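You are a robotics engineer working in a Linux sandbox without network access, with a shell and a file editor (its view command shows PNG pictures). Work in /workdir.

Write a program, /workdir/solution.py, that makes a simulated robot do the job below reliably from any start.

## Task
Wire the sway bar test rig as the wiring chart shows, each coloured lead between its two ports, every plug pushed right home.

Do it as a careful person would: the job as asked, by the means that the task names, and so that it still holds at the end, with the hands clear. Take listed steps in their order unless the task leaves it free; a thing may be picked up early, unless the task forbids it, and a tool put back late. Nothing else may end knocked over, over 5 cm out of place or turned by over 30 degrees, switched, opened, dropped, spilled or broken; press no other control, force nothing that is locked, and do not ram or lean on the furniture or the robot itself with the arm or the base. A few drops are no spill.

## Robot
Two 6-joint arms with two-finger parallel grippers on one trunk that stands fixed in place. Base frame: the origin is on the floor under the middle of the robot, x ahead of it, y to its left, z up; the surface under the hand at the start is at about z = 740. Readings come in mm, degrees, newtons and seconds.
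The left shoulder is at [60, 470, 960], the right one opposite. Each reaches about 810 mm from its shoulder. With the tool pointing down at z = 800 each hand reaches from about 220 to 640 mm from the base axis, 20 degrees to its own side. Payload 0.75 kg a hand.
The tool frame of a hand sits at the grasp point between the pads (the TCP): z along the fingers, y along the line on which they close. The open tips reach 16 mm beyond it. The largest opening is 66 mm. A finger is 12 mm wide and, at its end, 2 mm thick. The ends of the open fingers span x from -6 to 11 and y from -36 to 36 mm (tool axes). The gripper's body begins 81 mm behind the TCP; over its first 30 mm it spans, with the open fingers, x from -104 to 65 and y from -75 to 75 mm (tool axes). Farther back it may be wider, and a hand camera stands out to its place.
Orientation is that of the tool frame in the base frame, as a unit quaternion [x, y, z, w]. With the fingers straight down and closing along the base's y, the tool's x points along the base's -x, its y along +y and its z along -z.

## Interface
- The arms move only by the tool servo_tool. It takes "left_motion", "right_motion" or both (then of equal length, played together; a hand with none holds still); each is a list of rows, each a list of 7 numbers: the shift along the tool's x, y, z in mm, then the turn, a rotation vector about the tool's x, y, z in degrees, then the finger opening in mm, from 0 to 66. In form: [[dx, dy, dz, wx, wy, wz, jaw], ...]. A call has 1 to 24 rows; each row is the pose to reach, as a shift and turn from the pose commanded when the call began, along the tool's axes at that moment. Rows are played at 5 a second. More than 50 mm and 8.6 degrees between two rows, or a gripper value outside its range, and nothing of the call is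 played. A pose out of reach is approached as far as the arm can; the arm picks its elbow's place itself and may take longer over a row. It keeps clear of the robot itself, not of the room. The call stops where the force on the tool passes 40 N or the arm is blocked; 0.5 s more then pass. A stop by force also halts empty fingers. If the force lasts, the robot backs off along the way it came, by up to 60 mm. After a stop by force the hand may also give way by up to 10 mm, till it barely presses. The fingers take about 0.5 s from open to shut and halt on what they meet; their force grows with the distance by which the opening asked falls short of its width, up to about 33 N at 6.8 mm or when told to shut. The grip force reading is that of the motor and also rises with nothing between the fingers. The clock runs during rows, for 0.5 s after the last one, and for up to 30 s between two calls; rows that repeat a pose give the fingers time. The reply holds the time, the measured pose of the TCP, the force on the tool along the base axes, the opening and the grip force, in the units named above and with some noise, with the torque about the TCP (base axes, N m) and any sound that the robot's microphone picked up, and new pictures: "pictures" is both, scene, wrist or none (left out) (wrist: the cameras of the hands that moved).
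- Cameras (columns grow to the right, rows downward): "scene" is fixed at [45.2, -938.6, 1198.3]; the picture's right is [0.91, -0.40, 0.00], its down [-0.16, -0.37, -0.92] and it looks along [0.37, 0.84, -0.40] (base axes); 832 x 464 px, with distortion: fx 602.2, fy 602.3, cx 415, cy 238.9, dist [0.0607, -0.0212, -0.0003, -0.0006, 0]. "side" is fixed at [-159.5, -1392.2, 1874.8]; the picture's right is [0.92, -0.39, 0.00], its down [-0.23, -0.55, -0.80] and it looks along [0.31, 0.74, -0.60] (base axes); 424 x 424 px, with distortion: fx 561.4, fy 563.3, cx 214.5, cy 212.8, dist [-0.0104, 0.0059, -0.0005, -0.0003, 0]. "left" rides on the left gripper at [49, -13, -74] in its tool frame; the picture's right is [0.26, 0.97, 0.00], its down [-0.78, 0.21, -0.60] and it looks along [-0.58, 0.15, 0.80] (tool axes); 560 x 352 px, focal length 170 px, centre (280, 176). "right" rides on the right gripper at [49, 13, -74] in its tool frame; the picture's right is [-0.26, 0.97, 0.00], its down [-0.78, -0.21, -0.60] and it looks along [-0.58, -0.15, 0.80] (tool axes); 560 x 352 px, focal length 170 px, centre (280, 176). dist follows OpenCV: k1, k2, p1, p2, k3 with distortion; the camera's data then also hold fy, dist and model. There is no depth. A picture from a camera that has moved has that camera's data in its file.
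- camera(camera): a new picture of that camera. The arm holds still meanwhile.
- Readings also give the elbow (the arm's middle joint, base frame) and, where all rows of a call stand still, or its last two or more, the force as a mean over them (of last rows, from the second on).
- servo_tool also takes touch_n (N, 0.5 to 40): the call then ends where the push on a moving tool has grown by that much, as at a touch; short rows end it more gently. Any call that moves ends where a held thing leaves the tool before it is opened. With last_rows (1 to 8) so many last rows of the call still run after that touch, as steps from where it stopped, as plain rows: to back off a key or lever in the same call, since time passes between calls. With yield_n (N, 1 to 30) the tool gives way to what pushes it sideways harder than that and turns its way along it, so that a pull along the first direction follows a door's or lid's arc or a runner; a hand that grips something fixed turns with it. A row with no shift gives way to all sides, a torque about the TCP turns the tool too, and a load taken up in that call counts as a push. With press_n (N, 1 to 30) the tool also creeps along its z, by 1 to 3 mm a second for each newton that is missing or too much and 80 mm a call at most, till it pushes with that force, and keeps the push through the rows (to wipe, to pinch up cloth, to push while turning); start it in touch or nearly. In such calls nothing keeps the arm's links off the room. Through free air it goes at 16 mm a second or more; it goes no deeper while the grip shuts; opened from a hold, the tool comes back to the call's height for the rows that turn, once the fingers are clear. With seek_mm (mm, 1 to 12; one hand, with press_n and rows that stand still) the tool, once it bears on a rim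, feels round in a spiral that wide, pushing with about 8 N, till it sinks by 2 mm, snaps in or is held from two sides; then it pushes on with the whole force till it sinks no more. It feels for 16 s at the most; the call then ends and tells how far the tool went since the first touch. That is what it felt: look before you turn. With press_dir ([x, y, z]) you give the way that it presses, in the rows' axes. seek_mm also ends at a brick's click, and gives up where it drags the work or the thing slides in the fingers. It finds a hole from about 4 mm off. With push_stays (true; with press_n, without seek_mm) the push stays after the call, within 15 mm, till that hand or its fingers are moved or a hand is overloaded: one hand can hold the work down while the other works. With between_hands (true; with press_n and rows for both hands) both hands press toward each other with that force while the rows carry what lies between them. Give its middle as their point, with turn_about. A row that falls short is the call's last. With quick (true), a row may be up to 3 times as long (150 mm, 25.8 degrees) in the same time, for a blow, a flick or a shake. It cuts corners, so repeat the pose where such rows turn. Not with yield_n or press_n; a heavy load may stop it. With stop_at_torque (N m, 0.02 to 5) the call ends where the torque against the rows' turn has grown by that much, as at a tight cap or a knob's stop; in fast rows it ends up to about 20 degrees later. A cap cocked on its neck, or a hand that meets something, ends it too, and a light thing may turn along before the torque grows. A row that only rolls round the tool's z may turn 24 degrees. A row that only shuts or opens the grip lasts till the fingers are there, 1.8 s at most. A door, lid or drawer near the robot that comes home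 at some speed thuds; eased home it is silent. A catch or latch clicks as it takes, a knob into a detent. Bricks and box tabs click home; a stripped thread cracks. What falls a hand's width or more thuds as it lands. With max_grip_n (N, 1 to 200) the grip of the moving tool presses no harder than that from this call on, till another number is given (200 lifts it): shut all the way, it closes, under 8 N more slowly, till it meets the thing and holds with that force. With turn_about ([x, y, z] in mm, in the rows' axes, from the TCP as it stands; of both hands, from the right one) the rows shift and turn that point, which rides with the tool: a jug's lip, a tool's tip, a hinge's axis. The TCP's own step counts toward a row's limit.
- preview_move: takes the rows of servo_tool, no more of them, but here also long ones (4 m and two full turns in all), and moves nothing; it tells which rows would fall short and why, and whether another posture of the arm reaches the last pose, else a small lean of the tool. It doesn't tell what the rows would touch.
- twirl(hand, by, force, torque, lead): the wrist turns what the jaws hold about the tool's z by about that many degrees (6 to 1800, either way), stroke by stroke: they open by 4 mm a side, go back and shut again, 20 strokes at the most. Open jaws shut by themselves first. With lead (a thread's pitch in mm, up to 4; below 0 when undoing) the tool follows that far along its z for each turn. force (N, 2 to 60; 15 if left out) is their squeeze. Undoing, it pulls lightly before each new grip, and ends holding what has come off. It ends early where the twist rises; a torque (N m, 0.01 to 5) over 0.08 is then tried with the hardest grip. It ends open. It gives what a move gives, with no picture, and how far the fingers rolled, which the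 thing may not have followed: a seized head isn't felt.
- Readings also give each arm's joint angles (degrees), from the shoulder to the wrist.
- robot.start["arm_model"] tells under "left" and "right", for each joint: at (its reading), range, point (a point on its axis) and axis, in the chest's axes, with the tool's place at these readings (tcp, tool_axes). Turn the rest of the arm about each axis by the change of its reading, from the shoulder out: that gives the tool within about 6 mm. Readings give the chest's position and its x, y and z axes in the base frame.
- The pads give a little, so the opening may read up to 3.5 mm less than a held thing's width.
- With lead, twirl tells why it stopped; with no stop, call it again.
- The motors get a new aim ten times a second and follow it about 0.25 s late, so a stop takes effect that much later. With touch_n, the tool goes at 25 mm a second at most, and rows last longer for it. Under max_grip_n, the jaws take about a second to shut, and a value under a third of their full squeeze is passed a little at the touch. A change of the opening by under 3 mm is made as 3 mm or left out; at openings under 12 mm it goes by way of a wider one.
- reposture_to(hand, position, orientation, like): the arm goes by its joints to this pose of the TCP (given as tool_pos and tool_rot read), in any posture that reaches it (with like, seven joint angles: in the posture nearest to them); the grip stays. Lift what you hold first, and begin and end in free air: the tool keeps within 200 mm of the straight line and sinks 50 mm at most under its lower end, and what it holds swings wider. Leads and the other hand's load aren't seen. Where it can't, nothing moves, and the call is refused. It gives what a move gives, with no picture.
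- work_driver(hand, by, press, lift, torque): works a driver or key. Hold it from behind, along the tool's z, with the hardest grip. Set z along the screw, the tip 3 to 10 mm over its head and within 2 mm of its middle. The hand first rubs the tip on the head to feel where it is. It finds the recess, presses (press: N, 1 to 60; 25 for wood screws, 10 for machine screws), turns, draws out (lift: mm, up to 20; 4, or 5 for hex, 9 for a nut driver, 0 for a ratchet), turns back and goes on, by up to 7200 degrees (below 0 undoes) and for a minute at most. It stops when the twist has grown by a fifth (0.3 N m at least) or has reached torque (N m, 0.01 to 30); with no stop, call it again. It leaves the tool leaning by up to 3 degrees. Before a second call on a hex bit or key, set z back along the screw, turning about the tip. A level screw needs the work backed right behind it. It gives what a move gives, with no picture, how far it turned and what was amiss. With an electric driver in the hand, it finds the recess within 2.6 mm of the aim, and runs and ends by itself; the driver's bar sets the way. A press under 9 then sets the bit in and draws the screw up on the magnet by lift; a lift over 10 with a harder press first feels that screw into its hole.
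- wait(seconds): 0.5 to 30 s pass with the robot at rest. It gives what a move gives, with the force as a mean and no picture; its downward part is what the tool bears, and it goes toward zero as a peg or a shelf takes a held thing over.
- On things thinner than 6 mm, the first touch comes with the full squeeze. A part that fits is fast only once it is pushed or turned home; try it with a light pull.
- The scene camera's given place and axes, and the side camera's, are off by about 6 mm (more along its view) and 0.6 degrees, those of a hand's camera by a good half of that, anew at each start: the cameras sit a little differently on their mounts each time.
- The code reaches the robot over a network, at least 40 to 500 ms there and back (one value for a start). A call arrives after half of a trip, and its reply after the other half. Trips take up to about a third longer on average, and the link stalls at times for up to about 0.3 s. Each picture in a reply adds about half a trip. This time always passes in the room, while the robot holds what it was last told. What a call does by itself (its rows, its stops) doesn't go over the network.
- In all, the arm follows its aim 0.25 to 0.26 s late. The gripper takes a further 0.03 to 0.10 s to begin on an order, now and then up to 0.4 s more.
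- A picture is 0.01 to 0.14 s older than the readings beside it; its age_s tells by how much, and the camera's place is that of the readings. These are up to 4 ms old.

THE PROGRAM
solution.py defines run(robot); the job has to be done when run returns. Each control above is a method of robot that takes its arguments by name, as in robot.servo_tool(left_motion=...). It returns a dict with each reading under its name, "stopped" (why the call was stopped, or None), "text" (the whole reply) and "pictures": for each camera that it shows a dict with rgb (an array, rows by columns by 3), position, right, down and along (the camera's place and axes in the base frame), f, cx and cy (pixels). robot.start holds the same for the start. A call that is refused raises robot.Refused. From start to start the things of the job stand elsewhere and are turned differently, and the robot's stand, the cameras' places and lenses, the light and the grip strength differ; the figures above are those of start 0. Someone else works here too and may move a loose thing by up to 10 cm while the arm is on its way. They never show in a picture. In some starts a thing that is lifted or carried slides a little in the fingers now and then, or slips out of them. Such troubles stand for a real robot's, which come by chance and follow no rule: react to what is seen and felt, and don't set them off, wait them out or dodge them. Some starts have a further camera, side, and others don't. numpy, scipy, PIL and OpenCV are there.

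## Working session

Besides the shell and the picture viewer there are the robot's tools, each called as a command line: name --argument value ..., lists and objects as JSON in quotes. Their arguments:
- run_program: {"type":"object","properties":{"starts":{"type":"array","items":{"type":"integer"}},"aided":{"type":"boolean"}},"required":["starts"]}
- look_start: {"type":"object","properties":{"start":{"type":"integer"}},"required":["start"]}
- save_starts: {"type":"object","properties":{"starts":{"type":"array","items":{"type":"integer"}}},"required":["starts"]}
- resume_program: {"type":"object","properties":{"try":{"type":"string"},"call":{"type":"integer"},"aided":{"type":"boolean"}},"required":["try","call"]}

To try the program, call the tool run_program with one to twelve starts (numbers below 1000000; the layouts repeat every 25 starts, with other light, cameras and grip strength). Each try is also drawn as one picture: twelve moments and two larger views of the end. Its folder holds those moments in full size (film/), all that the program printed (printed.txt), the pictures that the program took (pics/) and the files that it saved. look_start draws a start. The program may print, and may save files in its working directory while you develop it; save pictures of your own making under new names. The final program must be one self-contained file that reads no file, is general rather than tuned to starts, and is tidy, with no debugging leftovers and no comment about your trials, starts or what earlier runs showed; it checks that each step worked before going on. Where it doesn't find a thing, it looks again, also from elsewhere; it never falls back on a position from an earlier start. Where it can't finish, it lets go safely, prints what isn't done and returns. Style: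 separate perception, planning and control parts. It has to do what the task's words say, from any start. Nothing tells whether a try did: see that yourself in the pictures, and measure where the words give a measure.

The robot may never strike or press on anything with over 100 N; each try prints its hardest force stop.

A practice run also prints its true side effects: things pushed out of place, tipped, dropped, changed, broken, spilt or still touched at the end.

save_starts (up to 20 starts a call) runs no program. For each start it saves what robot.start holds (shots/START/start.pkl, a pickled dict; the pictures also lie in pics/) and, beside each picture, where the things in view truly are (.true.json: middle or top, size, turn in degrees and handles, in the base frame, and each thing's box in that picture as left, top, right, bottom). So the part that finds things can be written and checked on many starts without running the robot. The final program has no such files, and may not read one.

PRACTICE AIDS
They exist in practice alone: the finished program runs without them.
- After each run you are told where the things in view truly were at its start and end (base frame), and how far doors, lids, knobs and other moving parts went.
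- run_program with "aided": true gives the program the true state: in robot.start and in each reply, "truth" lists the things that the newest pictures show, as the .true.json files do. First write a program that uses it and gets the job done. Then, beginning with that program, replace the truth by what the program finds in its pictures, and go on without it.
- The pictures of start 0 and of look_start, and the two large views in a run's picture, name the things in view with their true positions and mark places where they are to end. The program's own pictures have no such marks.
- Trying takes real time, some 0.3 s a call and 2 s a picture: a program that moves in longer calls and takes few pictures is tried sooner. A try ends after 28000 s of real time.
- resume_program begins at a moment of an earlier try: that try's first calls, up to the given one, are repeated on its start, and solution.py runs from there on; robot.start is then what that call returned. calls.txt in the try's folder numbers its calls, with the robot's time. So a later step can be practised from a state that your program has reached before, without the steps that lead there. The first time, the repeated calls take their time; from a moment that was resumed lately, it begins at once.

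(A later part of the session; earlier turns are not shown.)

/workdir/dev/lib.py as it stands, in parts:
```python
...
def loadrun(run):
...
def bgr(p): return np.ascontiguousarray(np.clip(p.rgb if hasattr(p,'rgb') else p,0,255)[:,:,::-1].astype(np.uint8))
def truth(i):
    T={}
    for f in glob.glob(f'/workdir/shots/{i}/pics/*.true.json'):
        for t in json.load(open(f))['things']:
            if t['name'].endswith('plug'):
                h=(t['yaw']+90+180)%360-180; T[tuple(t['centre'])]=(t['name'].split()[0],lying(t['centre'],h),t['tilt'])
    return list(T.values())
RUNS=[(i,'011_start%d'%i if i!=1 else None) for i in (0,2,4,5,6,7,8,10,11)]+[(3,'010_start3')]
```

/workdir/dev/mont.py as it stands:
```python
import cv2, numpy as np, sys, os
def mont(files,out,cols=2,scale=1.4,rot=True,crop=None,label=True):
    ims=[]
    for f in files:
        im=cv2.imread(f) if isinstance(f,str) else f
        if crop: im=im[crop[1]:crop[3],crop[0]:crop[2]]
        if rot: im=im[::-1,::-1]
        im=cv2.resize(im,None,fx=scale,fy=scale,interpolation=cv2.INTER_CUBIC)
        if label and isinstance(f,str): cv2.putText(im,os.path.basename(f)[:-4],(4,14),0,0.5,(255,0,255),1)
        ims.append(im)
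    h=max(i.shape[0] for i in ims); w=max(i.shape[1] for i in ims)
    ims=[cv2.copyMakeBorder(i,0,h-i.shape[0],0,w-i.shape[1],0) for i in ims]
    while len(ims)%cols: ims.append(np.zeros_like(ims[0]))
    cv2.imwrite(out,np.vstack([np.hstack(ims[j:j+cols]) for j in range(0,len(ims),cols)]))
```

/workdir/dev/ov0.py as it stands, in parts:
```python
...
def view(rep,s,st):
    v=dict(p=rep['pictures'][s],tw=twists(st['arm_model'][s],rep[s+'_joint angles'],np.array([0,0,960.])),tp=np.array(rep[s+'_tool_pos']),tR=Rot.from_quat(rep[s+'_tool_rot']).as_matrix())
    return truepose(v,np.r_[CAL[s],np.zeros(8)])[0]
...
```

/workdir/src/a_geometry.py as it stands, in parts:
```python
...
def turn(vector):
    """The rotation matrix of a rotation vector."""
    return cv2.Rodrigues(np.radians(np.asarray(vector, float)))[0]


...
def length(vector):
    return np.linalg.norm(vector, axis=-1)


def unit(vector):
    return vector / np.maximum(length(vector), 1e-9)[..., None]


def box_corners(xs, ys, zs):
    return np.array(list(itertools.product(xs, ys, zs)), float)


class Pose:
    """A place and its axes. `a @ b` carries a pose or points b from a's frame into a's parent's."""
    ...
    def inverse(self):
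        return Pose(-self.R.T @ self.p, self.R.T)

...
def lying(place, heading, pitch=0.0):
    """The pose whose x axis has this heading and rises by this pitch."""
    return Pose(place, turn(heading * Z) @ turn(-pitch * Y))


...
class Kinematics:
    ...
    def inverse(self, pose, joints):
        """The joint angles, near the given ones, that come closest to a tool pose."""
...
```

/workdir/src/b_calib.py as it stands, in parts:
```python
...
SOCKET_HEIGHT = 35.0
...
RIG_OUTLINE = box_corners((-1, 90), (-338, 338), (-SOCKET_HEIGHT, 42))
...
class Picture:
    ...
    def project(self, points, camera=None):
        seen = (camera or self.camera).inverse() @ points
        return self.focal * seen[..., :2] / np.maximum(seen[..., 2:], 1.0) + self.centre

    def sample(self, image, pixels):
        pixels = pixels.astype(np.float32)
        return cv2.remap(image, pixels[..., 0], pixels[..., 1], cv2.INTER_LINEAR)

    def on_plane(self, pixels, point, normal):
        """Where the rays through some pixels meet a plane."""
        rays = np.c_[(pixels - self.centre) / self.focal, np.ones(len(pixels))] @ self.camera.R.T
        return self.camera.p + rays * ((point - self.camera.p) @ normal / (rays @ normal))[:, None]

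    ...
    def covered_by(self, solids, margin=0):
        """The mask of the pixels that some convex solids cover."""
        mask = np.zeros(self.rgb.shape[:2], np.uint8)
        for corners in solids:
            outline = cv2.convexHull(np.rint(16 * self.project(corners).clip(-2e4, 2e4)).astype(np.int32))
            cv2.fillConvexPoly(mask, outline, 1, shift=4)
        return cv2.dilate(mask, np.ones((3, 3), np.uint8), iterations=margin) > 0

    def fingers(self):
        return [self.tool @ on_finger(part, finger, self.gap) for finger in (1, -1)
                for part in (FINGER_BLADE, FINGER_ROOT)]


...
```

View /workdir/pics/a.png

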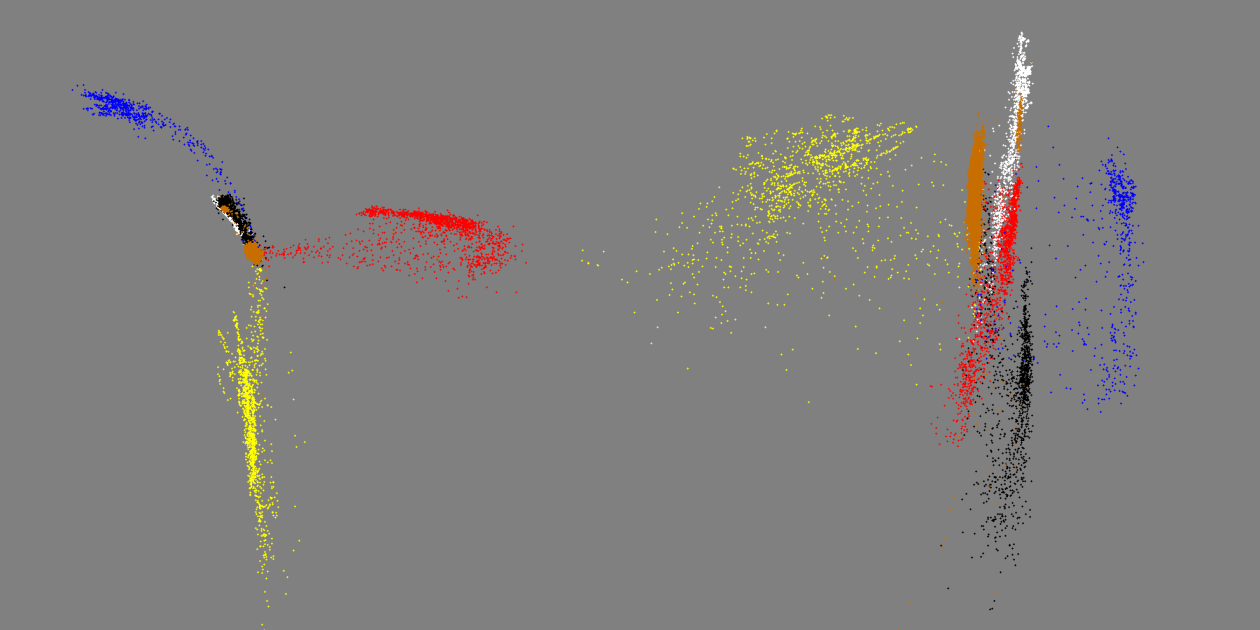

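```bash
cd /workdir/src && cat > c_plugs.py <<'E'
# ======================================================================================
# Perception: leads and plugs
# ======================================================================================

COLOURS = ("red", "yellow", "green", "blue", "white", "black")


def rod(start, start_radius, end, end_radius):
    """The corners of a round piece along x."""
    angles = np.radians(np.arange(0, 360, 30))
    return np.array([[x, radius * np.cos(a), radius * np.sin(a)]
                     for x, radius in ((start, start_radius), (end, end_radius)) for a in angles])


# A plug's frame lies half way between the end of its boot and the tip of its pin, with x along the pin.
PLUG_HALF_WIDTH, PIN_TIP, PIN_LENGTH = 7.0, 28.0, 16.0
PLUG_BODY = np.concatenate([box_corners((-16, 12), (-5.5, 5.5), (-5.5, 5.5)),
                            box_corners((-14.5, 10.5), (-7, 7), (-5.5, 5.5)),
                            box_corners((-14.5, 10.5), (-5.5, 5.5), (-7, 7))])
PLUG_BOOT, PLUG_CORD, PLUG_PIN = rod(-28, 2.7, -16, 4.5), rod(-38, 2, -28, 2), rod(12, 2, 27.5, 2)
PLUG_SPACE = box_corners((-34, 28), (-11, 11), (-10, 11))


def ramp(value, none, full):
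    return np.clip((value - none) / (full - none), 0, 1)


def table_height(rig):
    return rig.p[2] - SOCKET_HEIGHT


def on_bench(points, rig):
    """Whether places lie on the part of the table where leads can be."""
    x, y, _ = np.moveaxis(rig.inverse() @ points, -1, 0)
    return (x > -310) & (x < 110) & (abs(y) < 540)


class View:
    """A picture sorted by colour. `shares` tells for each lead's colour how much of each pixel has it."""

    def __init__(self, picture, rig, solids=()):
        self.picture = picture
        height, width = picture.rgb.shape[:2]
        pixels = np.mgrid[:height, :width][::-1].reshape(2, -1).T
        ground = picture.on_plane(pixels, table_height(rig) * Z, Z).reshape(height, width, 3)
        ahead = (ground - picture.camera.p) @ picture.camera.R[:, 2] > 0
        self.hidden = picture.covered_by([*picture.fingers(), rig @ RIG_OUTLINE, *solids], 1)
        self.hidden |= ~(ahead & on_bench(ground, rig))
        self.shares = self._sort(cv2.GaussianBlur(picture.rgb, (0, 0), 0.7), ~self.hidden)
        self.things = np.minimum(sum(self.shares.values()), 1)

    @staticmethod
    def _sort(rgb, shown):
        """Hues are judged against the wood, which cancels the camera's cast and the shadows."""
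        hues = rgb[shown] / (rgb[shown][:, 1:2] + 1e-3)
        logs = np.log(rgb / np.median(hues, axis=0) + 4)
        redder, bluer, light = logs[..., 0] - logs[..., 1], logs[..., 2] - logs[..., 1], np.log(rgb.mean(2) + 4)
        wood = (shown & (np.hypot(redder, bluer) < 0.07)).astype(np.float32) + 1e-6 * shown + 1e-12
        light -= cv2.GaussianBlur(light * wood, (0, 0), 9) / cv2.GaussianBlur(wood, (0, 0), 9)
        shares = {"red": ramp(redder, 0.15, 0.6),
                  "yellow": ramp(-bluer, 0.15, 0.55) * ramp(abs(redder), 0.35, 0.25),
                  "green": ramp(-redder - 0.5 * bluer, 0.22, 0.6) * ramp(-redder, 0.25, 0.35) * ramp(bluer, 0.35, 0.2),
                  "blue": ramp(bluer, 0.3, 0.6) * ramp(-redder, 0.15, 0.25)}
        plain = 1 - cv2.dilate(np.max(list(shares.values()), axis=0), np.ones((5, 5), np.uint8))
        grey = ramp(0.8 * bluer - 0.45 * redder, 0.04, 0.16)
        shares["white"] = plain * grey * ramp(light, -0.3, -0.1)
        shares["black"] = plain * np.maximum(grey * ramp(light, -0.15, -0.35), ramp(light, -0.6, -1.0))
        return {colour: (share * shown).astype(np.float32) for colour, share in shares.items()}

    def from_above(self, image, xs, ys, height):
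        """An image of this view, laid on a level grid; 0 outside of it."""
        grid = np.dstack([*np.meshgrid(xs, ys, indexing="ij"), np.full((len(xs), len(ys)), height)])
        return self.picture.sample(np.float32(image), self.picture.project(grid))


class Outline:
    """Compares a plug's outline, at poses near a given one, with the pixels of its colour in a view."""

    def __init__(self, view, colour, pose, reach=38.0):
        self.picture = view.picture
        region = self.picture.covered_by([pose @ box_corners((-reach, reach), (-reach / 2, reach / 2), (-12, 12))])
        rows, columns = np.nonzero(region)
        self.scale = self.picture.focal / length(pose.p - self.picture.camera.p)
        self.pixels = np.c_[columns, rows].astype(np.float32)
        self.share = view.shares[colour][region]
        self.weight = ~view.hidden[region] * (1 - np.clip(view.things[region] - self.share, 0, 1))

    def distance(self, pose, parts=(PLUG_BODY, PLUG_BOOT, PLUG_CORD)):
        """How many pixels each pixel lies outside the outline."""
        distances = []
        for part in parts:
            corners = cv2.convexHull(self.picture.project(pose @ part).astype(np.float32))[:, 0]
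            normals = unit(np.roll(corners, -1, axis=0) - corners)[:, ::-1] * np.float32([1, -1])
            distances.append((normals @ self.pixels.T - (corners * normals).sum(1)[:, None]).max(0))
        return np.min(distances, axis=0)

    def misfit(self, pose):
        return self.weight * (ramp(self.distance(pose).astype(float), 1.2, -1.2) - self.share)

    def judge(self, pose):
        """The area (mm2) of the body that shows, and the match: about 1 for a true plug, 0 for none."""
        distance = self.distance(pose) / self.scale
        body = self.weight * (self.distance(pose, [PLUG_BODY]) < -0.5)
        boot = self.weight * (self.distance(pose, [PLUG_BOOT, PLUG_CORD]) < -0.5) * (body == 0)
        rim = self.weight * (distance > 1.5) * (distance < 5)
        body_share, boot_share, rim_share = (part @ self.share / (part.sum() + 3) for part in (body, boot, rim))
        return body.sum() / self.scale ** 2, 0.75 * body_share + 0.25 * boot_share - rim_share


def fit_plug(outlines, pose, spread):
    """Refines a plug's pose. `spread` tells how far it may be off: shifts along and turns about its axes."""
    spread = np.array(spread, float)
    free = np.flatnonzero(spread)

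    def moved(values):
        change = np.zeros(6)
        change[free] = values - 100
        return pose @ Pose(change[:3], turn(change[3:]))

    def misfit(values):
        return np.concatenate([outline.misfit(moved(values)) for outline in outlines] + [(values - 100) / spread[free]])

    return moved(least_squares(misfit, np.full(len(free), 100.0), diff_step=1e-3, max_nfev=12, xtol=1e-4).x)


@dataclass
class Plug:
    colour: str
    pose: Pose
    match: float = 1.0
    area: float = 0.0

    @property
    def trust(self):
        return self.match * min(self.area / 350, 1) ** 0.5


def find_plugs(view, colour, rig):
    """The plugs of one colour that lie on the table in a view."""
    camera, height = view.picture.camera.p, table_height(rig) + PLUG_HALF_WIDTH
    reach = 1.6 * (camera[2] - height)
    xs, ys = (np.arange(middle - reach, middle + reach) for middle in camera[:2])
    disc = cv2.getStructuringElement(cv2.MORPH_ELLIPSE, (11, 11)).astype(np.float32)
    thick = cv2.filter2D(view.from_above(view.shares[colour], xs, ys, height), -1, disc / disc.sum())
    middles = cv2.GaussianBlur(thick, (0, 0), 4) * (thick > 0.6)
    found = []
    for i, j in np.argwhere((middles == ndimage.maximum_filter(middles, 13)) & (middles > 0)):
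        middle = np.array([xs[i], ys[j], height])
        if length(middle - camera) > 2 * (camera[2] - height):
            continue
        guesses = [lying(middle, heading) @ Pose(2 * X) for heading in range(0, 360, 15)]
        around = Outline(view, colour, guesses[0], reach=60)
        guess = min(guesses, key=lambda pose: length(around.misfit(pose)))
        for start in (guess, guess @ Pose(-4 * X, turn(180 * Z))):
            pose = fit_plug([Outline(view, colour, start)], start, (10, 10, 0, 0, 0, 30))
            area, match = Outline(view, colour, pose).judge(pose)
            if match > 0.5 and area > 120:
                found.append(Plug(colour, pose, match, area))
    return distinct(found)


def distinct(plugs):
    """The plugs, best first, without those that lie where a better one does."""
    kept = []
    for plug in sorted(plugs, key=lambda plug: -plug.trust):
        if all(length(plug.pose.p - other.pose.p) > 13 for other in kept):
            kept.append(plug)
    return kept


E
cd ../dev; cat >> lib.py <<'E'
COL=dict(red=(0,0,255),yellow=(0,255,255),green=(0,200,0),blue=(255,0,0),white=(255,255,255),black=(0,0,0))
def seg(v):
    im=np.full(v.hidden.shape+(3,),(90,120,150),np.float32); im[v.hidden]=(150,100,150)
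    for c,s in v.shares.items(): im=im*(1-s[...,None])+s[...,None]*COL[c]
    return im.astype(np.uint8)
def draw(im,p,pose,k=1,col=(255,0,255),parts=None):
    for part in parts or (PLUG_BODY,PLUG_BOOT,PLUG_PIN): cv2.polylines(im,[cv2.convexHull((((p.project(pose@part)+.5)*k-.5)*16).astype(np.int32))],True,col,1,cv2.LINE_AA,4)
E
cat > t3.py <<'E'
from lib import *
E=[]; ims=[]
for i,run in RUNS:
    P,rig,cal,log=loadrun(run); T=truth(i); t=time.time(); F=[]
    for p in P[-9:-3]:
        v=View(p,rig); f=[q for c in COLOURS for q in find_plugs(v,c,rig)]; F+=f
        if str(i) in sys.argv[1:] and p in (P[-8],P[-4],P[-6]):
            im=bgr(p); [draw(im,p,q.pose) for q in f]; ims+=[im,seg(v)]
    F=distinct(F); out=[]
    for c in COLOURS:
        f=[q for q in F if q.colour==c]; out.append(c+' '+' '.join('%.2f'%q.trust for q in f))
        for q in f[:2]:
            m=[(length(q.pose.p-pose.p),pose) for k,pose,_ in T if k==c]
            if m:
                d,pose=min(m,key=lambda x:x[0]); e=np.r_[(pose.inverse()@q.pose).p[:2],(q.pose.heading-pose.heading+180)%360-180]; E.append(e)
                if abs(e[:2]).max()>4 or abs(e[2])>6: out.append('BAD%s'%e.round())
    print(i,'%.0fs'%(time.time()-t),'|'.join(out))
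print(np.median(E,0),np.std(E,0))
if ims: mont(ims,'/workdir/pics/a.png',2,1.4)
E
python t3.py 11
```

```text
0 3s red 0.96 0.96|BAD[-0.  5. -1.]|BAD[-1.  4. -0.]|yellow 0.97 0.96|BAD[-2.  6.  1.]|BAD[-2.  5.  1.]|green 0.95 0.95|blue 0.93 0.88|BAD[ 8.  2. -1.]|BAD[10.  4. -3.]|white 0.92 0.92 0.55 0.52 0.51|BAD[1. 5. 0.]|BAD[1. 5. 1.]|black 0.83 0.75|BAD[0. 6. 2.]|BAD[2. 6. 1.]
2 2s red 0.93 0.92|yellow 0.95 0.90|green 0.93 0.92|blue 0.94 0.94|white 0.93 0.83|black 0.93 0.92
4 2s red 0.95 0.95|BAD[-1. -4. -1.]|BAD[ 1. -5. -2.]|yellow 0.97 0.97|BAD[ 1. -6.  0.]|BAD[ 0. -5. -0.]|green 0.99 0.99|blue 0.97 0.95|BAD[-5. -6. -1.]|BAD[-5. -6. -1.]|white 0.81 0.77|BAD[ 1. -5. -2.]|BAD[ 0. -5. -1.]|black 0.89 0.82|BAD[-1. -7. -3.]|BAD[-0. -7.  0.]
5 2s red 0.97 0.96|BAD[ 4. -6.  1.]|BAD[ 5. -6. -0.]|yellow 0.95 0.94|BAD[-2. -8. -0.]|BAD[-3. -8. -0.]|green 0.96 0.95|blue 0.98 0.94|BAD[ 1. -7. -0.]|BAD[-0. -8. -1.]|white 0.93 0.92|BAD[ 0. -7. -1.]|BAD[ 2. -7.  0.]|black 0.91 0.91|BAD[ 4. -6.  4.]|BAD[ 4. -8.  0.]
6 2s red 0.97 0.96|BAD[-0.  5. -0.]|BAD[-1.  4.  0.]|yellow 0.94 0.91|BAD[-4.  4.  1.]|green 0.94 0.94|blue 0.96 0.95|BAD[ 7. -1. -1.]|BAD[ 7. -0. -1.]|white 0.92 0.78|black 0.85 0.83|BAD[5. 4. 3.]
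7 2s red 0.96 0.96|BAD[ 2. -5. -1.]|BAD[ 2. -5. -1.]|yellow 0.92 0.92|BAD[ 2. -6.  0.]|BAD[ 3. -5.  0.]|green 0.94 0.90|blue 0.94 0.94|BAD[-3. -4. -1.]|white 0.90 0.89|BAD[-1. -5. -1.]|BAD[-1. -6.  0.]|black 0.85 0.80 0.50|BAD[ 6. -1. 87.]|BAD[ -2.  -3. -49.]
8 3s red 0.95 0.94|yellow 0.95 0.92 0.54 0.53|green 0.95 0.93|blue 0.96 0.94|white 0.85 0.82|black 0.85 0.82
10 3s red 0.96 0.95|yellow 0.94 0.92|green 0.96 0.96|blue 0.97 0.96|BAD[-4. -1. -2.]|BAD[-4. -0. -2.]|white 0.89 0.86 0.55 0.42|BAD[-5. -4. -1.]|black 0.88 0.88 0.63
11 3s red 0.95 0.94|BAD[ 3. -5. -1.]|BAD[ 2. -5. -0.]|yellow 0.90 0.89|green 0.95 0.94|blue 0.92 0.92|BAD[-4. -3. -2.]|white 0.88 0.79|black 0.77 0.76 0.70 0.70 0.66 0.66 0.61 0.60 0.52 0.51 0.48 0.48 0.32|BAD[ -55. -257.  -68.]
3 3s red 0.95 0.95|yellow 0.96 0.96|green 0.97 0.96|blue 0.97 0.95|white 0.96 0.95 0.52 0.52|black 0.86 0.85
[ 0.   -2.47 -0.29] [ 6.16 25.65 12.12]
```

View /workdir/pics/a.png

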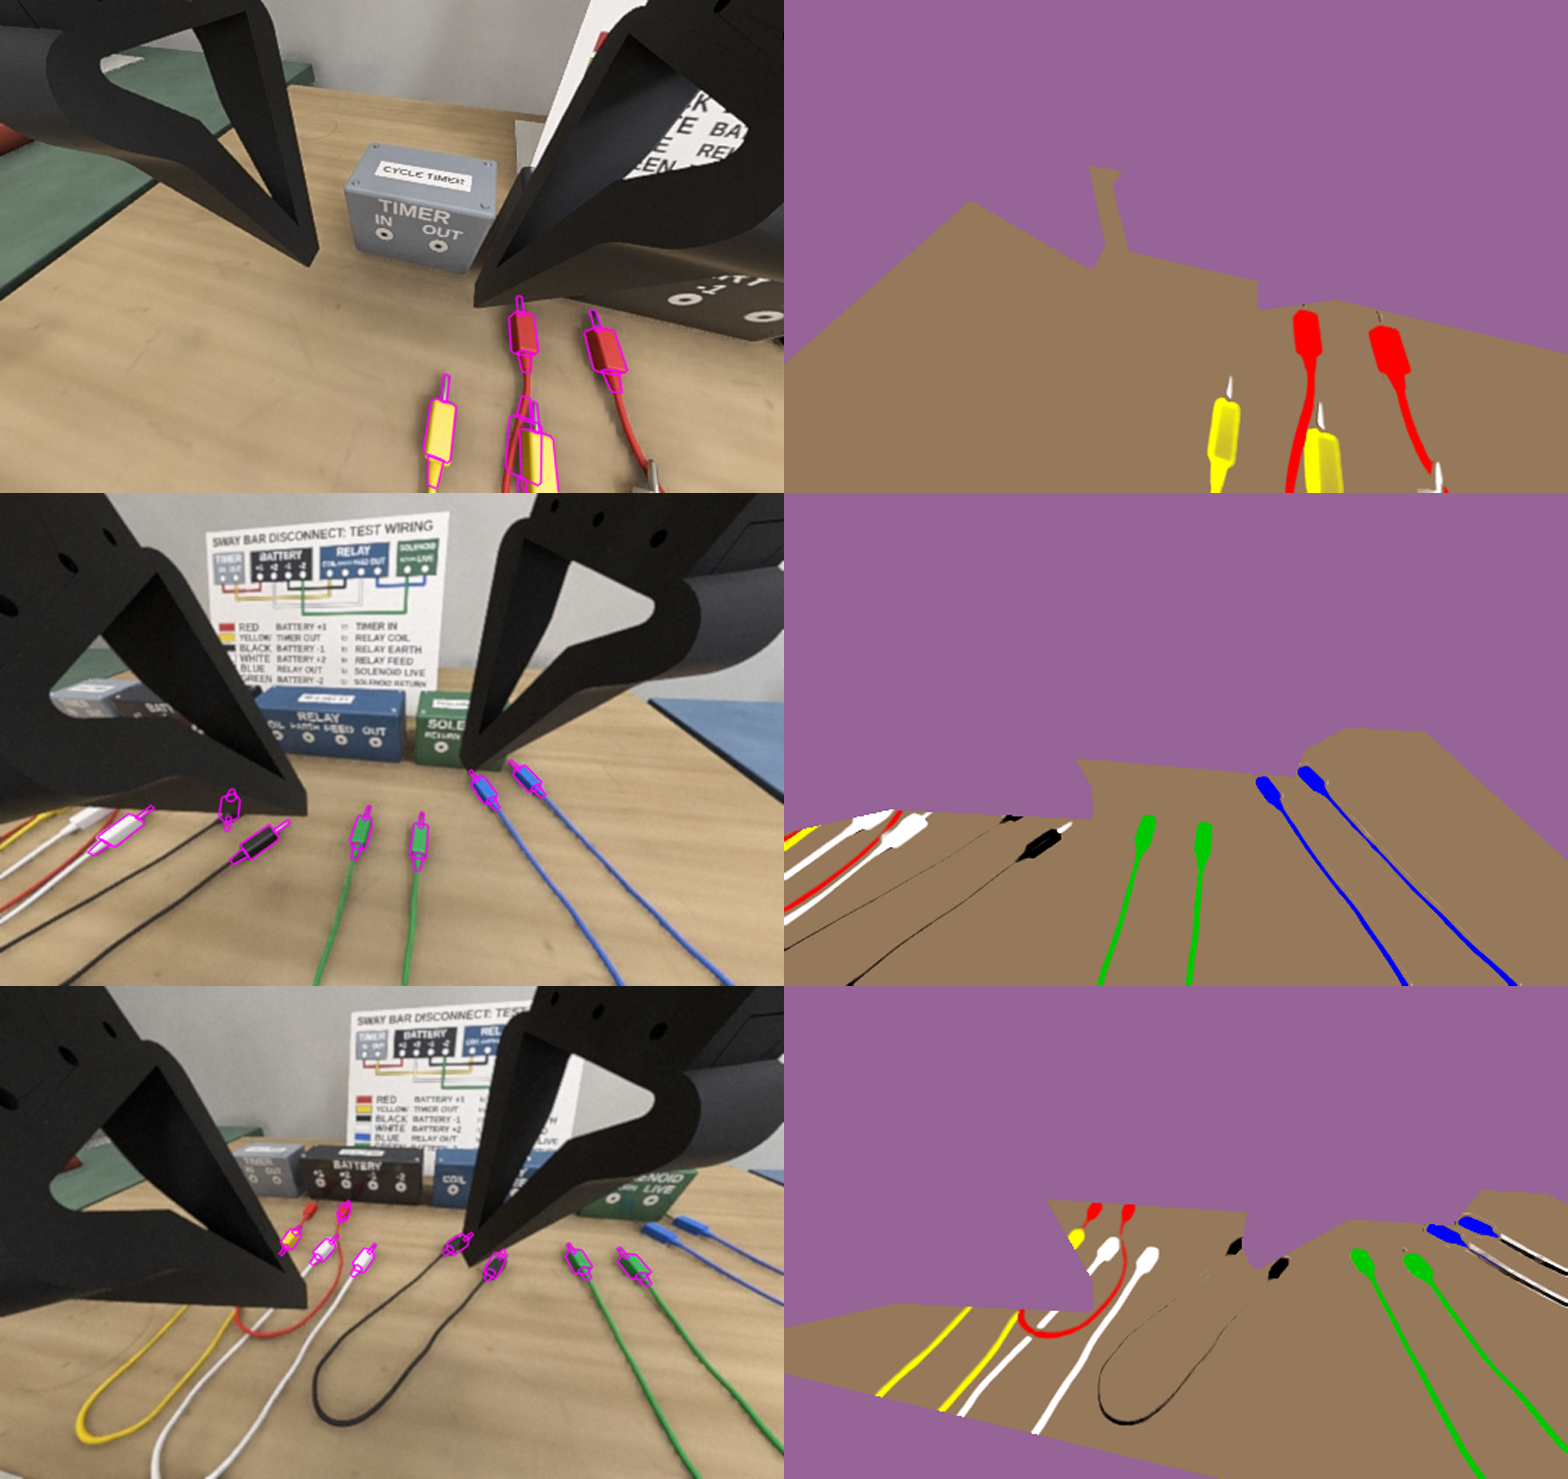

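```bash
cd /workdir; ls -la . src dev; cat src/a_geometry.py src/b_calib.py
```

```text
.:
total 56
drwxr-xr-x  8 agent agent  4096 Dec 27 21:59 .
drwxr-xr-x 22 root  root   4096 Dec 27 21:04 ..
drwxr-xr-x  2 agent agent  4096 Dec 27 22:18 dev
drwxr-xr-x  2 agent agent  4096 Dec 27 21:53 pics
drwxr-xr-x 23 agent agent  4096 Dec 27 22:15 runs
drwxr-xr-x 14 agent agent  4096 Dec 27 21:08 shots
-rw-r--r--  1 agent agent 23028 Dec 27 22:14 solution.py
drwxr-xr-x  2 agent agent  4096 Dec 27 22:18 src
drwxr-xr-x  3 agent agent  4096 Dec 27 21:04 start0

dev:
total 108
drwxr-xr-x 2 agent agent 4096 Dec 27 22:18 .
drwxr-xr-x 8 agent agent 4096 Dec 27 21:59 ..
-rw-r--r-- 1 agent agent 2029 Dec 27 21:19 cal0.py
-rw-r--r-- 1 agent agent 3481 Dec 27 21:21 cal1.py
-rw-r--r-- 1 agent agent 1659 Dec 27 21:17 ctl0.py
-rw-r--r-- 1 agent agent 3545 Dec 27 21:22 ctl1.py
-rw-r--r-- 1 agent agent  909 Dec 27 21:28 ctl2.py
-rw-r--r-- 1 agent agent 3446 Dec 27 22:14 design.py
-rw-r--r-- 1 agent agent 1124 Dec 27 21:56 fing0.py
-rw-r--r-- 1 agent agent 1537 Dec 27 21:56 fing1.py
-rw-r--r-- 1 agent agent 2948 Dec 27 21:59 fing2.py
-rw-r--r-- 1 agent agent 2962 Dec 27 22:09 fing3.py
-rw-r--r-- 1 agent agent 1943 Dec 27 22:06 fing4.py
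-rw-r--r-- 1 agent agent 1130 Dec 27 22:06 fing5.py
-rw-r--r-- 1 agent agent 2642 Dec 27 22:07 fing6.py
-rw-r--r-- 1 agent agent 3025 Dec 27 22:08 fing7.py
-rw-r--r-- 1 agent agent  899 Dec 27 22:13 fing8.py
-rw-r--r-- 1 agent agent 2231 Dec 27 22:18 lib.py
-rw-r--r-- 1 agent agent  778 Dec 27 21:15 mont.py
-rw-r--r-- 1 agent agent 1579 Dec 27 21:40 ov0.py
-rw-r--r-- 1 agent agent 1185 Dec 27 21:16 ring0.py
-rw-r--r-- 1 agent agent 1435 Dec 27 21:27 stiff.py
-rw-r--r-- 1 agent agent  437 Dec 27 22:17 t1.py
-rw-r--r-- 1 agent agent 1631 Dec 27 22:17 t2.py
-rw-r--r-- 1 agent agent  970 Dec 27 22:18 t3.py
-rw-r--r-- 1 agent agent  635 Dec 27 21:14 u.py

src:
total 56
drwxr-xr-x 2 agent agent  4096 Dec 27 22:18 .
drwxr-xr-x 8 agent agent  4096 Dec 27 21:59 ..
-rw-r--r-- 1 agent agent  4521 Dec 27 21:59 a_geometry.py
-rw-r--r-- 1 agent agent 10599 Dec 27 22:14 b_calib.py
-rw-r--r-- 1 agent agent  8348 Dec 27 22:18 c_plugs.py
-rw-r--r-- 1 agent agent   856 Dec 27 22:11 dbg.py
-rw-r--r-- 1 agent agent  4377 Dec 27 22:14 e_arm.py
-rw-r--r-- 1 agent agent  2675 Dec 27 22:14 x_collect.py
"""Wires the sway bar test rig as its chart shows.

The file has five parts: geometry, perception, planning, control, and the job that joins them.
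Lengths are in mm, angles in degrees and forces in N; places are in the base frame unless noted.
"""
import itertools
from dataclasses import dataclass, field

import cv2
import numpy as np
from scipy import ndimage
from scipy.optimize import least_squares
from scipy.spatial.transform import Rotation

# ======================================================================================
# Geometry
# ======================================================================================

X, Y, Z = np.eye(3)
SIDES = {"left": 1, "right": -1}
REAL_JOINTS = [0, 1, 3, 4, 5, 6]


def turn(vector):
    """The rotation matrix of a rotation vector."""
    return cv2.Rodrigues(np.radians(np.asarray(vector, float)))[0]


def turn_vector(matrix):
    """The rotation vector of a rotation matrix."""
    return Rotation.from_matrix(matrix).as_rotvec(degrees=True)


def length(vector):
    return np.linalg.norm(vector, axis=-1)


def unit(vector):
    return vector / np.maximum(length(vector), 1e-9)[..., None]


def box_corners(xs, ys, zs):
    return np.array(list(itertools.product(xs, ys, zs)), float)


class Pose:
    """A place and its axes. `a @ b` carries a pose or points b from a's frame into a's parent's."""

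    def __init__(self, p=(0, 0, 0), R=np.eye(3)):
        self.p, self.R = np.array(p, float), R

    def __matmul__(self, other):
        if isinstance(other, Pose):
            return Pose(self.R @ other.p + self.p, self.R @ other.R)
        return np.asarray(other, float) @ self.R.T + self.p

    def inverse(self):
        return Pose(-self.R.T @ self.p, self.R.T)

    def shifted(self, shift):
        return Pose(self.p + shift, self.R)

    def toward(self, other, share):
        """The pose that lies this share of the way to another."""
        return Pose(self.p + share * (other.p - self.p), self.R @ turn(share * turn_vector(self.R.T @ other.R)))

    @property
    def heading(self):
        return np.degrees(np.arctan2(self.R[1, 0], self.R[0, 0]))

    @property
    def pitch(self):
        return np.degrees(np.arcsin(np.clip(self.R[2, 0], -1, 1)))


def lying(place, heading, pitch=0.0):
    """The pose whose x axis has this heading and rises by this pitch."""
    return Pose(place, turn(heading * Z) @ turn(-pitch * Y))


def hand_pose(place, heading=0.0, tilt=20.0, roll=0.0):
    """A tool pose with the fingers down, their tips tilted forward and rolled about the heading."""
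    return Pose(place, turn(heading * Z) @ turn(roll * X) @ turn(-tilt * Y) @ np.diag([-1.0, 1.0, -1.0]))


class Kinematics:
    """One arm's chain of joints."""

    def __init__(self, model, chest):
        self.points = chest @ np.array(model["point"])[REAL_JOINTS]
        self.axes = unit(np.array(model["axis"])[REAL_JOINTS] @ chest.R.T)
        self.rest = np.array(model["at"])[REAL_JOINTS]
        self.limits = np.array(model["range"])[REAL_JOINTS]
        self.tool = chest @ Pose(model["tcp"], Rotation.from_matrix(np.transpose(model["tool_axes"])).as_matrix())

    def _chain(self, joints):
        moved, axes, points = Pose(), [], []
        for axis, point, angle in zip(self.axes, self.points, joints - self.rest):
            axes.append(moved.R @ axis)
            points.append(moved @ point)
            R = turn(axis * angle)
            moved = moved @ Pose(point - R @ point, R)
        return moved @ self.tool, np.array(axes), np.array(points)

    def forward(self, joints):
        return self._chain(joints)[0]

    def inverse(self, pose, joints):
        """The joint angles, near the given ones, that come closest to a tool pose."""
        joints = np.array(joints, float)
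        for _ in range(40):
            tool, axes, points = self._chain(joints)
            error = np.r_[pose.p - tool.p, 3 * turn_vector(pose.R @ tool.R.T)]
            if abs(error).max() < 0.01:
                break
            jacobian = np.c_[np.radians(np.cross(axes, tool.p - points)), 3 * axes].T
            change = np.linalg.solve(jacobian.T @ jacobian + 0.01 * np.eye(6), jacobian.T @ error)
            joints += change * min(1, 15 / max(abs(change).max(), 1e-9))
        return joints

    def torques(self, joints, force, place):
        """The joint torques (N m) with which the tool exerts a force at a place."""
        _, axes, points = self._chain(joints)
        return np.cross(axes, place - points) @ force / 1000


# ======================================================================================
# Perception: pictures, the rig, and how the arms and their cameras truly sit
# ======================================================================================

# The rig's frame lies in the middle of its row of sockets, with x pointing into the boxes.
SOCKET_Y = 300.0 - np.array([0, 45, 125, 170, 215, 260, 340, 385, 430, 475, 555, 600])
SOCKETS = SOCKET_Y[:, None] * Y
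SOCKET_HEIGHT = 35.0
RING_RADIUS, HOLE_RADIUS = 8.0, 2.7
RIG_OUTLINE = box_corners((-1, 90), (-338, 338), (-SOCKET_HEIGHT, 42))

# A finger in the tool frame, with y counted outward from its pad: two convex parts, and two straight edges.
FINGER_BLADE = np.array([[-3, 0.5, 16], [-3, 2.5, 16], [8, 0.5, 16], [8, 2.7, 16],
                         [-28, 7.5, -54], [-20, 26, -40], [20, 5, -39], [18.5, 26, -38]])
FINGER_ROOT = np.array([[20, 5, -39], [19.5, 26, -38], [26, 6, -44], [26, 28, -44], [28, 7, -52], [28, 30, -52],
                        [-28, 7.5, -54], [-25, 30, -54], [-22, 8, -81], [19, 8, -81], [22, 42, -81], [-22, 42, -81]])
FINGER_EDGES = np.array([[[-4.8, 1.1, 10], [-26.7, 7.3, -50]], [[9.0, 4.7, 11], [17.8, 23.0, -32]]])


def on_finger(points, finger, gap):
    """Points of a finger (+1 or -1) in the tool frame, at this opening."""
    return (points + gap / 2 * Y) * [1, finger, 1]


class Picture:
    """A hand camera's picture. `camera` is where it was taken from: x right, y down, z along."""

    def __init__(self, data, tool, joints, gap):
        self.rgb = np.asarray(data["rgb"], np.float32)
        self.focal, self.centre = data["f"], np.array([data["cx"], data["cy"]]) - 0.5
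        self.joints, self.gap, self.tool = joints, gap, tool
        self.camera = Pose(data["position"], np.transpose([data["right"], data["down"], data["along"]]))
        self.given_mount = tool.inverse() @ self.camera

    def project(self, points, camera=None):
        seen = (camera or self.camera).inverse() @ points
        return self.focal * seen[..., :2] / np.maximum(seen[..., 2:], 1.0) + self.centre

    def sample(self, image, pixels):
        pixels = pixels.astype(np.float32)
        return cv2.remap(image, pixels[..., 0], pixels[..., 1], cv2.INTER_LINEAR)

    def on_plane(self, pixels, point, normal):
        """Where the rays through some pixels meet a plane."""
        rays = np.c_[(pixels - self.centre) / self.focal, np.ones(len(pixels))] @ self.camera.R.T
        return self.camera.p + rays * ((point - self.camera.p) @ normal / (rays @ normal))[:, None]

    def shows(self, pixels, margin=0):
        size = np.array(self.rgb.shape[1::-1])
        return ((pixels >= margin) & (pixels <= size - 1 - margin)).all(-1)

    def covered_by(self, solids, margin=0):
        """The mask of the pixels that some convex solids cover."""
        mask = np.zeros(self.rgb.shape[:2], np.uint8)
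        for corners in solids:
            outline = cv2.convexHull(np.rint(16 * self.project(corners).clip(-2e4, 2e4)).astype(np.int32))
            cv2.fillConvexPoly(mask, outline, 1, shift=4)
        return cv2.dilate(mask, np.ones((3, 3), np.uint8), iterations=margin) > 0

    def fingers(self):
        return [self.tool @ on_finger(part, finger, self.gap) for finger in (1, -1)
                for part in (FINGER_BLADE, FINGER_ROOT)]


class Calibration:
    """An arm's joint offsets (6), the turn (3) and shift (3) of its camera's mount, and the lean of its stand (2)."""

    SPREAD = np.array([3.0] * 6 + [0.4] * 3 + [3.0] * 3 + [0.4] * 2)

    def __init__(self, kinematics, values=0 * SPREAD):
        self.kinematics, self.values = kinematics, values
        shoulder = kinematics.points[1]
        self.stand = Pose(shoulder, turn([*values[12:], 0])) @ Pose(-shoulder)

    def tool(self, joints):
        """Where the tool truly is at these joint readings."""
        return self.stand @ self.kinematics.forward(joints + self.values[:6])

    def joints(self, tool, near):
        """The joint readings at which the tool truly is at this pose."""
        return self.kinematics.inverse(self.stand.inverse() @ tool, near + self.values[:6]) - self.values[:6]

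    def mount(self, picture):
        given = picture.given_mount
        return Pose(given.p + self.values[9:12], turn(self.values[6:9]) @ given.R)

    def camera(self, picture):
        return self.tool(picture.joints) @ self.mount(picture)

    def place(self, picture):
        """Gives a picture the true poses of its tool and camera."""
        picture.tool, picture.camera = self.tool(picture.joints), self.camera(picture)
        return picture


def peak_offset(before, peak, after):
    return 0.5 * (before - after) / min(before - 2 * peak + after, -1e-9)


def find_rings(picture, rig, middle=0.0, reach=(480, 80), least=0.72):
    """The pixels of the white socket rings in a part of the rig's face."""
    step, half = 0.7, 17
    radius = np.hypot(*np.mgrid[-half:half + 1, -half:half + 1]) * step
    ring = np.clip((RING_RADIUS - radius) / step + 0.5, 0, 1) * np.clip((radius - HOLE_RADIUS) / step + 0.5, 0, 1)
    ring = cv2.GaussianBlur(ring.astype(np.float32), (0, 0), 0.9 / step)
    zs, ys = np.mgrid[-reach[1]:reach[1]:step, middle - reach[0]:middle + reach[0]:step]
    face = picture.sample(picture.rgb.min(2), picture.project(rig @ np.dstack([0 * ys, ys, zs])))
    score = cv2.matchTemplate(face, ring, cv2.TM_CCOEFF_NORMED)
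    found = []
    for i, j in np.argwhere((score == ndimage.maximum_filter(score, 15)) & (score > least)):
        inner = 0 < i < score.shape[0] - 1 and 0 < j < score.shape[1] - 1
        if inner and face[i:i + 2 * half, j:j + 2 * half].std() > 6:
            found.append([0, ys[0, j + half] + step * peak_offset(*score[i, j - 1:j + 2]),
                          zs[i + half, 0] + step * peak_offset(*score[i - 1:i + 2, j])])
    pixels = picture.project(rig @ np.reshape(found, (-1, 3)))
    return pixels[picture.shows(pixels, 8)]


def name_rings_by_pattern(picture, pixels, rig):
    """Pairs (socket, pixel), from the uneven spacing of the sockets; none where that is in doubt."""
    if len(pixels) < 5:
        return []
    first, second = np.array(list(itertools.permutations(range(len(pixels)), 2))).T
    upper, lower = np.array(list(itertools.combinations(range(12), 2))).T
    scores = {}
    for swing in np.arange(-9, 10, 3):
        face = rig @ Pose(R=turn(swing * Z))
        local = face.inverse() @ picture.on_plane(pixels, face.p, face.R[:, 0])
        rings = local[:, 1] + 1j * local[:, 2]
        scale = (rings[second] - rings[first])[:, None] / (SOCKET_Y[lower] - SOCKET_Y[upper])
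        for pair, span in np.argwhere(abs(scale - 1) < 0.35):
            along = (rings - rings[first[pair]]) / scale[pair, span] + SOCKET_Y[upper[span]]
            distance = abs(along[:, None] - SOCKET_Y)
            near = np.flatnonzero(distance.min(1) < 4)
            naming = tuple(zip(distance.argmin(1)[near], near))
            shift = abs(rings[near] - along[near]).mean()
            score = (1 - (distance.min(1)[near] / 4) ** 2).sum() - (shift / 120) ** 2
            scores[naming] = max(score, scores.get(naming, score))
    best = max(scores, key=scores.get, default=())
    rival = max((score for naming, score in scores.items() if not set(naming) & set(best)), default=0)
    return [(socket, pixels[i]) for socket, i in best] if len(best) >= 5 and scores[best] > rival + 0.5 else []


def name_rings_by_place(picture, pixels, rig, tolerance):
    """Pairs (socket, pixel) of the rings that lie where a socket is expected."""
    distance = length(picture.on_plane(pixels, rig.p, rig.R[:, 0])[:, None] - rig @ SOCKETS)
    return [(row.argmin(), pixel) for row, pixel in zip(distance, pixels) if row.min() < tolerance]


def find_finger_edges(pictures):
    """Triples (finger, edge, pixels) along the fingers' outlines, which stay sharp in the pictures' mean."""
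    picture, grey = pictures[0], np.mean([p.rgb.mean(2) for p in pictures], axis=0)
    shares, offsets = np.linspace(0, 1, 30), np.arange(-30, 30.1, 0.5)
    steps = np.arange(len(offsets))
    lines = np.rint(steps[:, None, None] + (steps - steps[:, None])[..., None] * shares).astype(int)
    found = []
    for finger, edge in itertools.product((1, -1), FINGER_EDGES):
        start, end, inside = picture.project(on_finger(np.r_[edge, [[0, 8, -15]]], finger, picture.gap),
                                             picture.given_mount)
        normal = unit(end - start)[::-1] * [1, -1]
        normal *= np.sign((start - inside) @ normal)
        pixels = start + shares[:, None] * (end - start)
        profile = picture.sample(grey, pixels[:, None] + offsets[:, None] * normal)
        rise = np.maximum(ndimage.gaussian_filter1d(profile, 2.5, axis=1, order=1), 1e-3)
        support = np.sqrt(rise)[np.arange(len(shares)), lines].sum(-1)
        line = lines[np.unravel_index(support.argmax(), support.shape)]
        weight = rise ** 3 * (abs(steps - line[:, None]) <= 4)
        found.append((finger, edge, pixels + (weight @ offsets / weight.sum(1))[:, None] * normal))
    return found


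def adjust(calibrations, rig, sightings, edges):
    """Fits both arms' calibrations and the rig's pose to what was seen.

    sightings: triples (side, picture, named rings); edges: for each side, a picture and its finger edges.
    """
    def unpack(values):
        fitted = {side: Calibration(calibrations[side].kinematics, part)
                  for side, part in zip(SIDES, np.split(values[4:], 2))}
        return fitted, lying(values[:3], values[3])

    def misfit(values):
        fitted, pose = unpack(values)
        parts = [values[4:] / np.tile(Calibration.SPREAD, 2), [(values[2] - rig.p[2]) / 2]]
        for side, picture, named in sightings:
            expected = picture.project(pose @ SOCKETS[[socket for socket, _ in named]], fitted[side].camera(picture))
            parts.append((expected - [pixel for _, pixel in named]).ravel() / 0.2)
        for side, (picture, found) in edges.items():
            for finger, edge, pixels in found:
                start, end = picture.project(on_finger(edge, finger, picture.gap), fitted[side].mount(picture))
                parts.append((pixels[::3] - start) @ (unit(end - start)[::-1] * [1, -1]) / 0.6)
        return np.concatenate(parts)

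    values = np.concatenate([rig.p, [rig.heading]] + [calibrations[side].values for side in SIDES])
    for loss in ("soft_l1", "cauchy"):
        values = least_squares(misfit, values, loss=loss, f_scale=2, max_nfev=25, ftol=1e-4).x
    return unpack(values)
```

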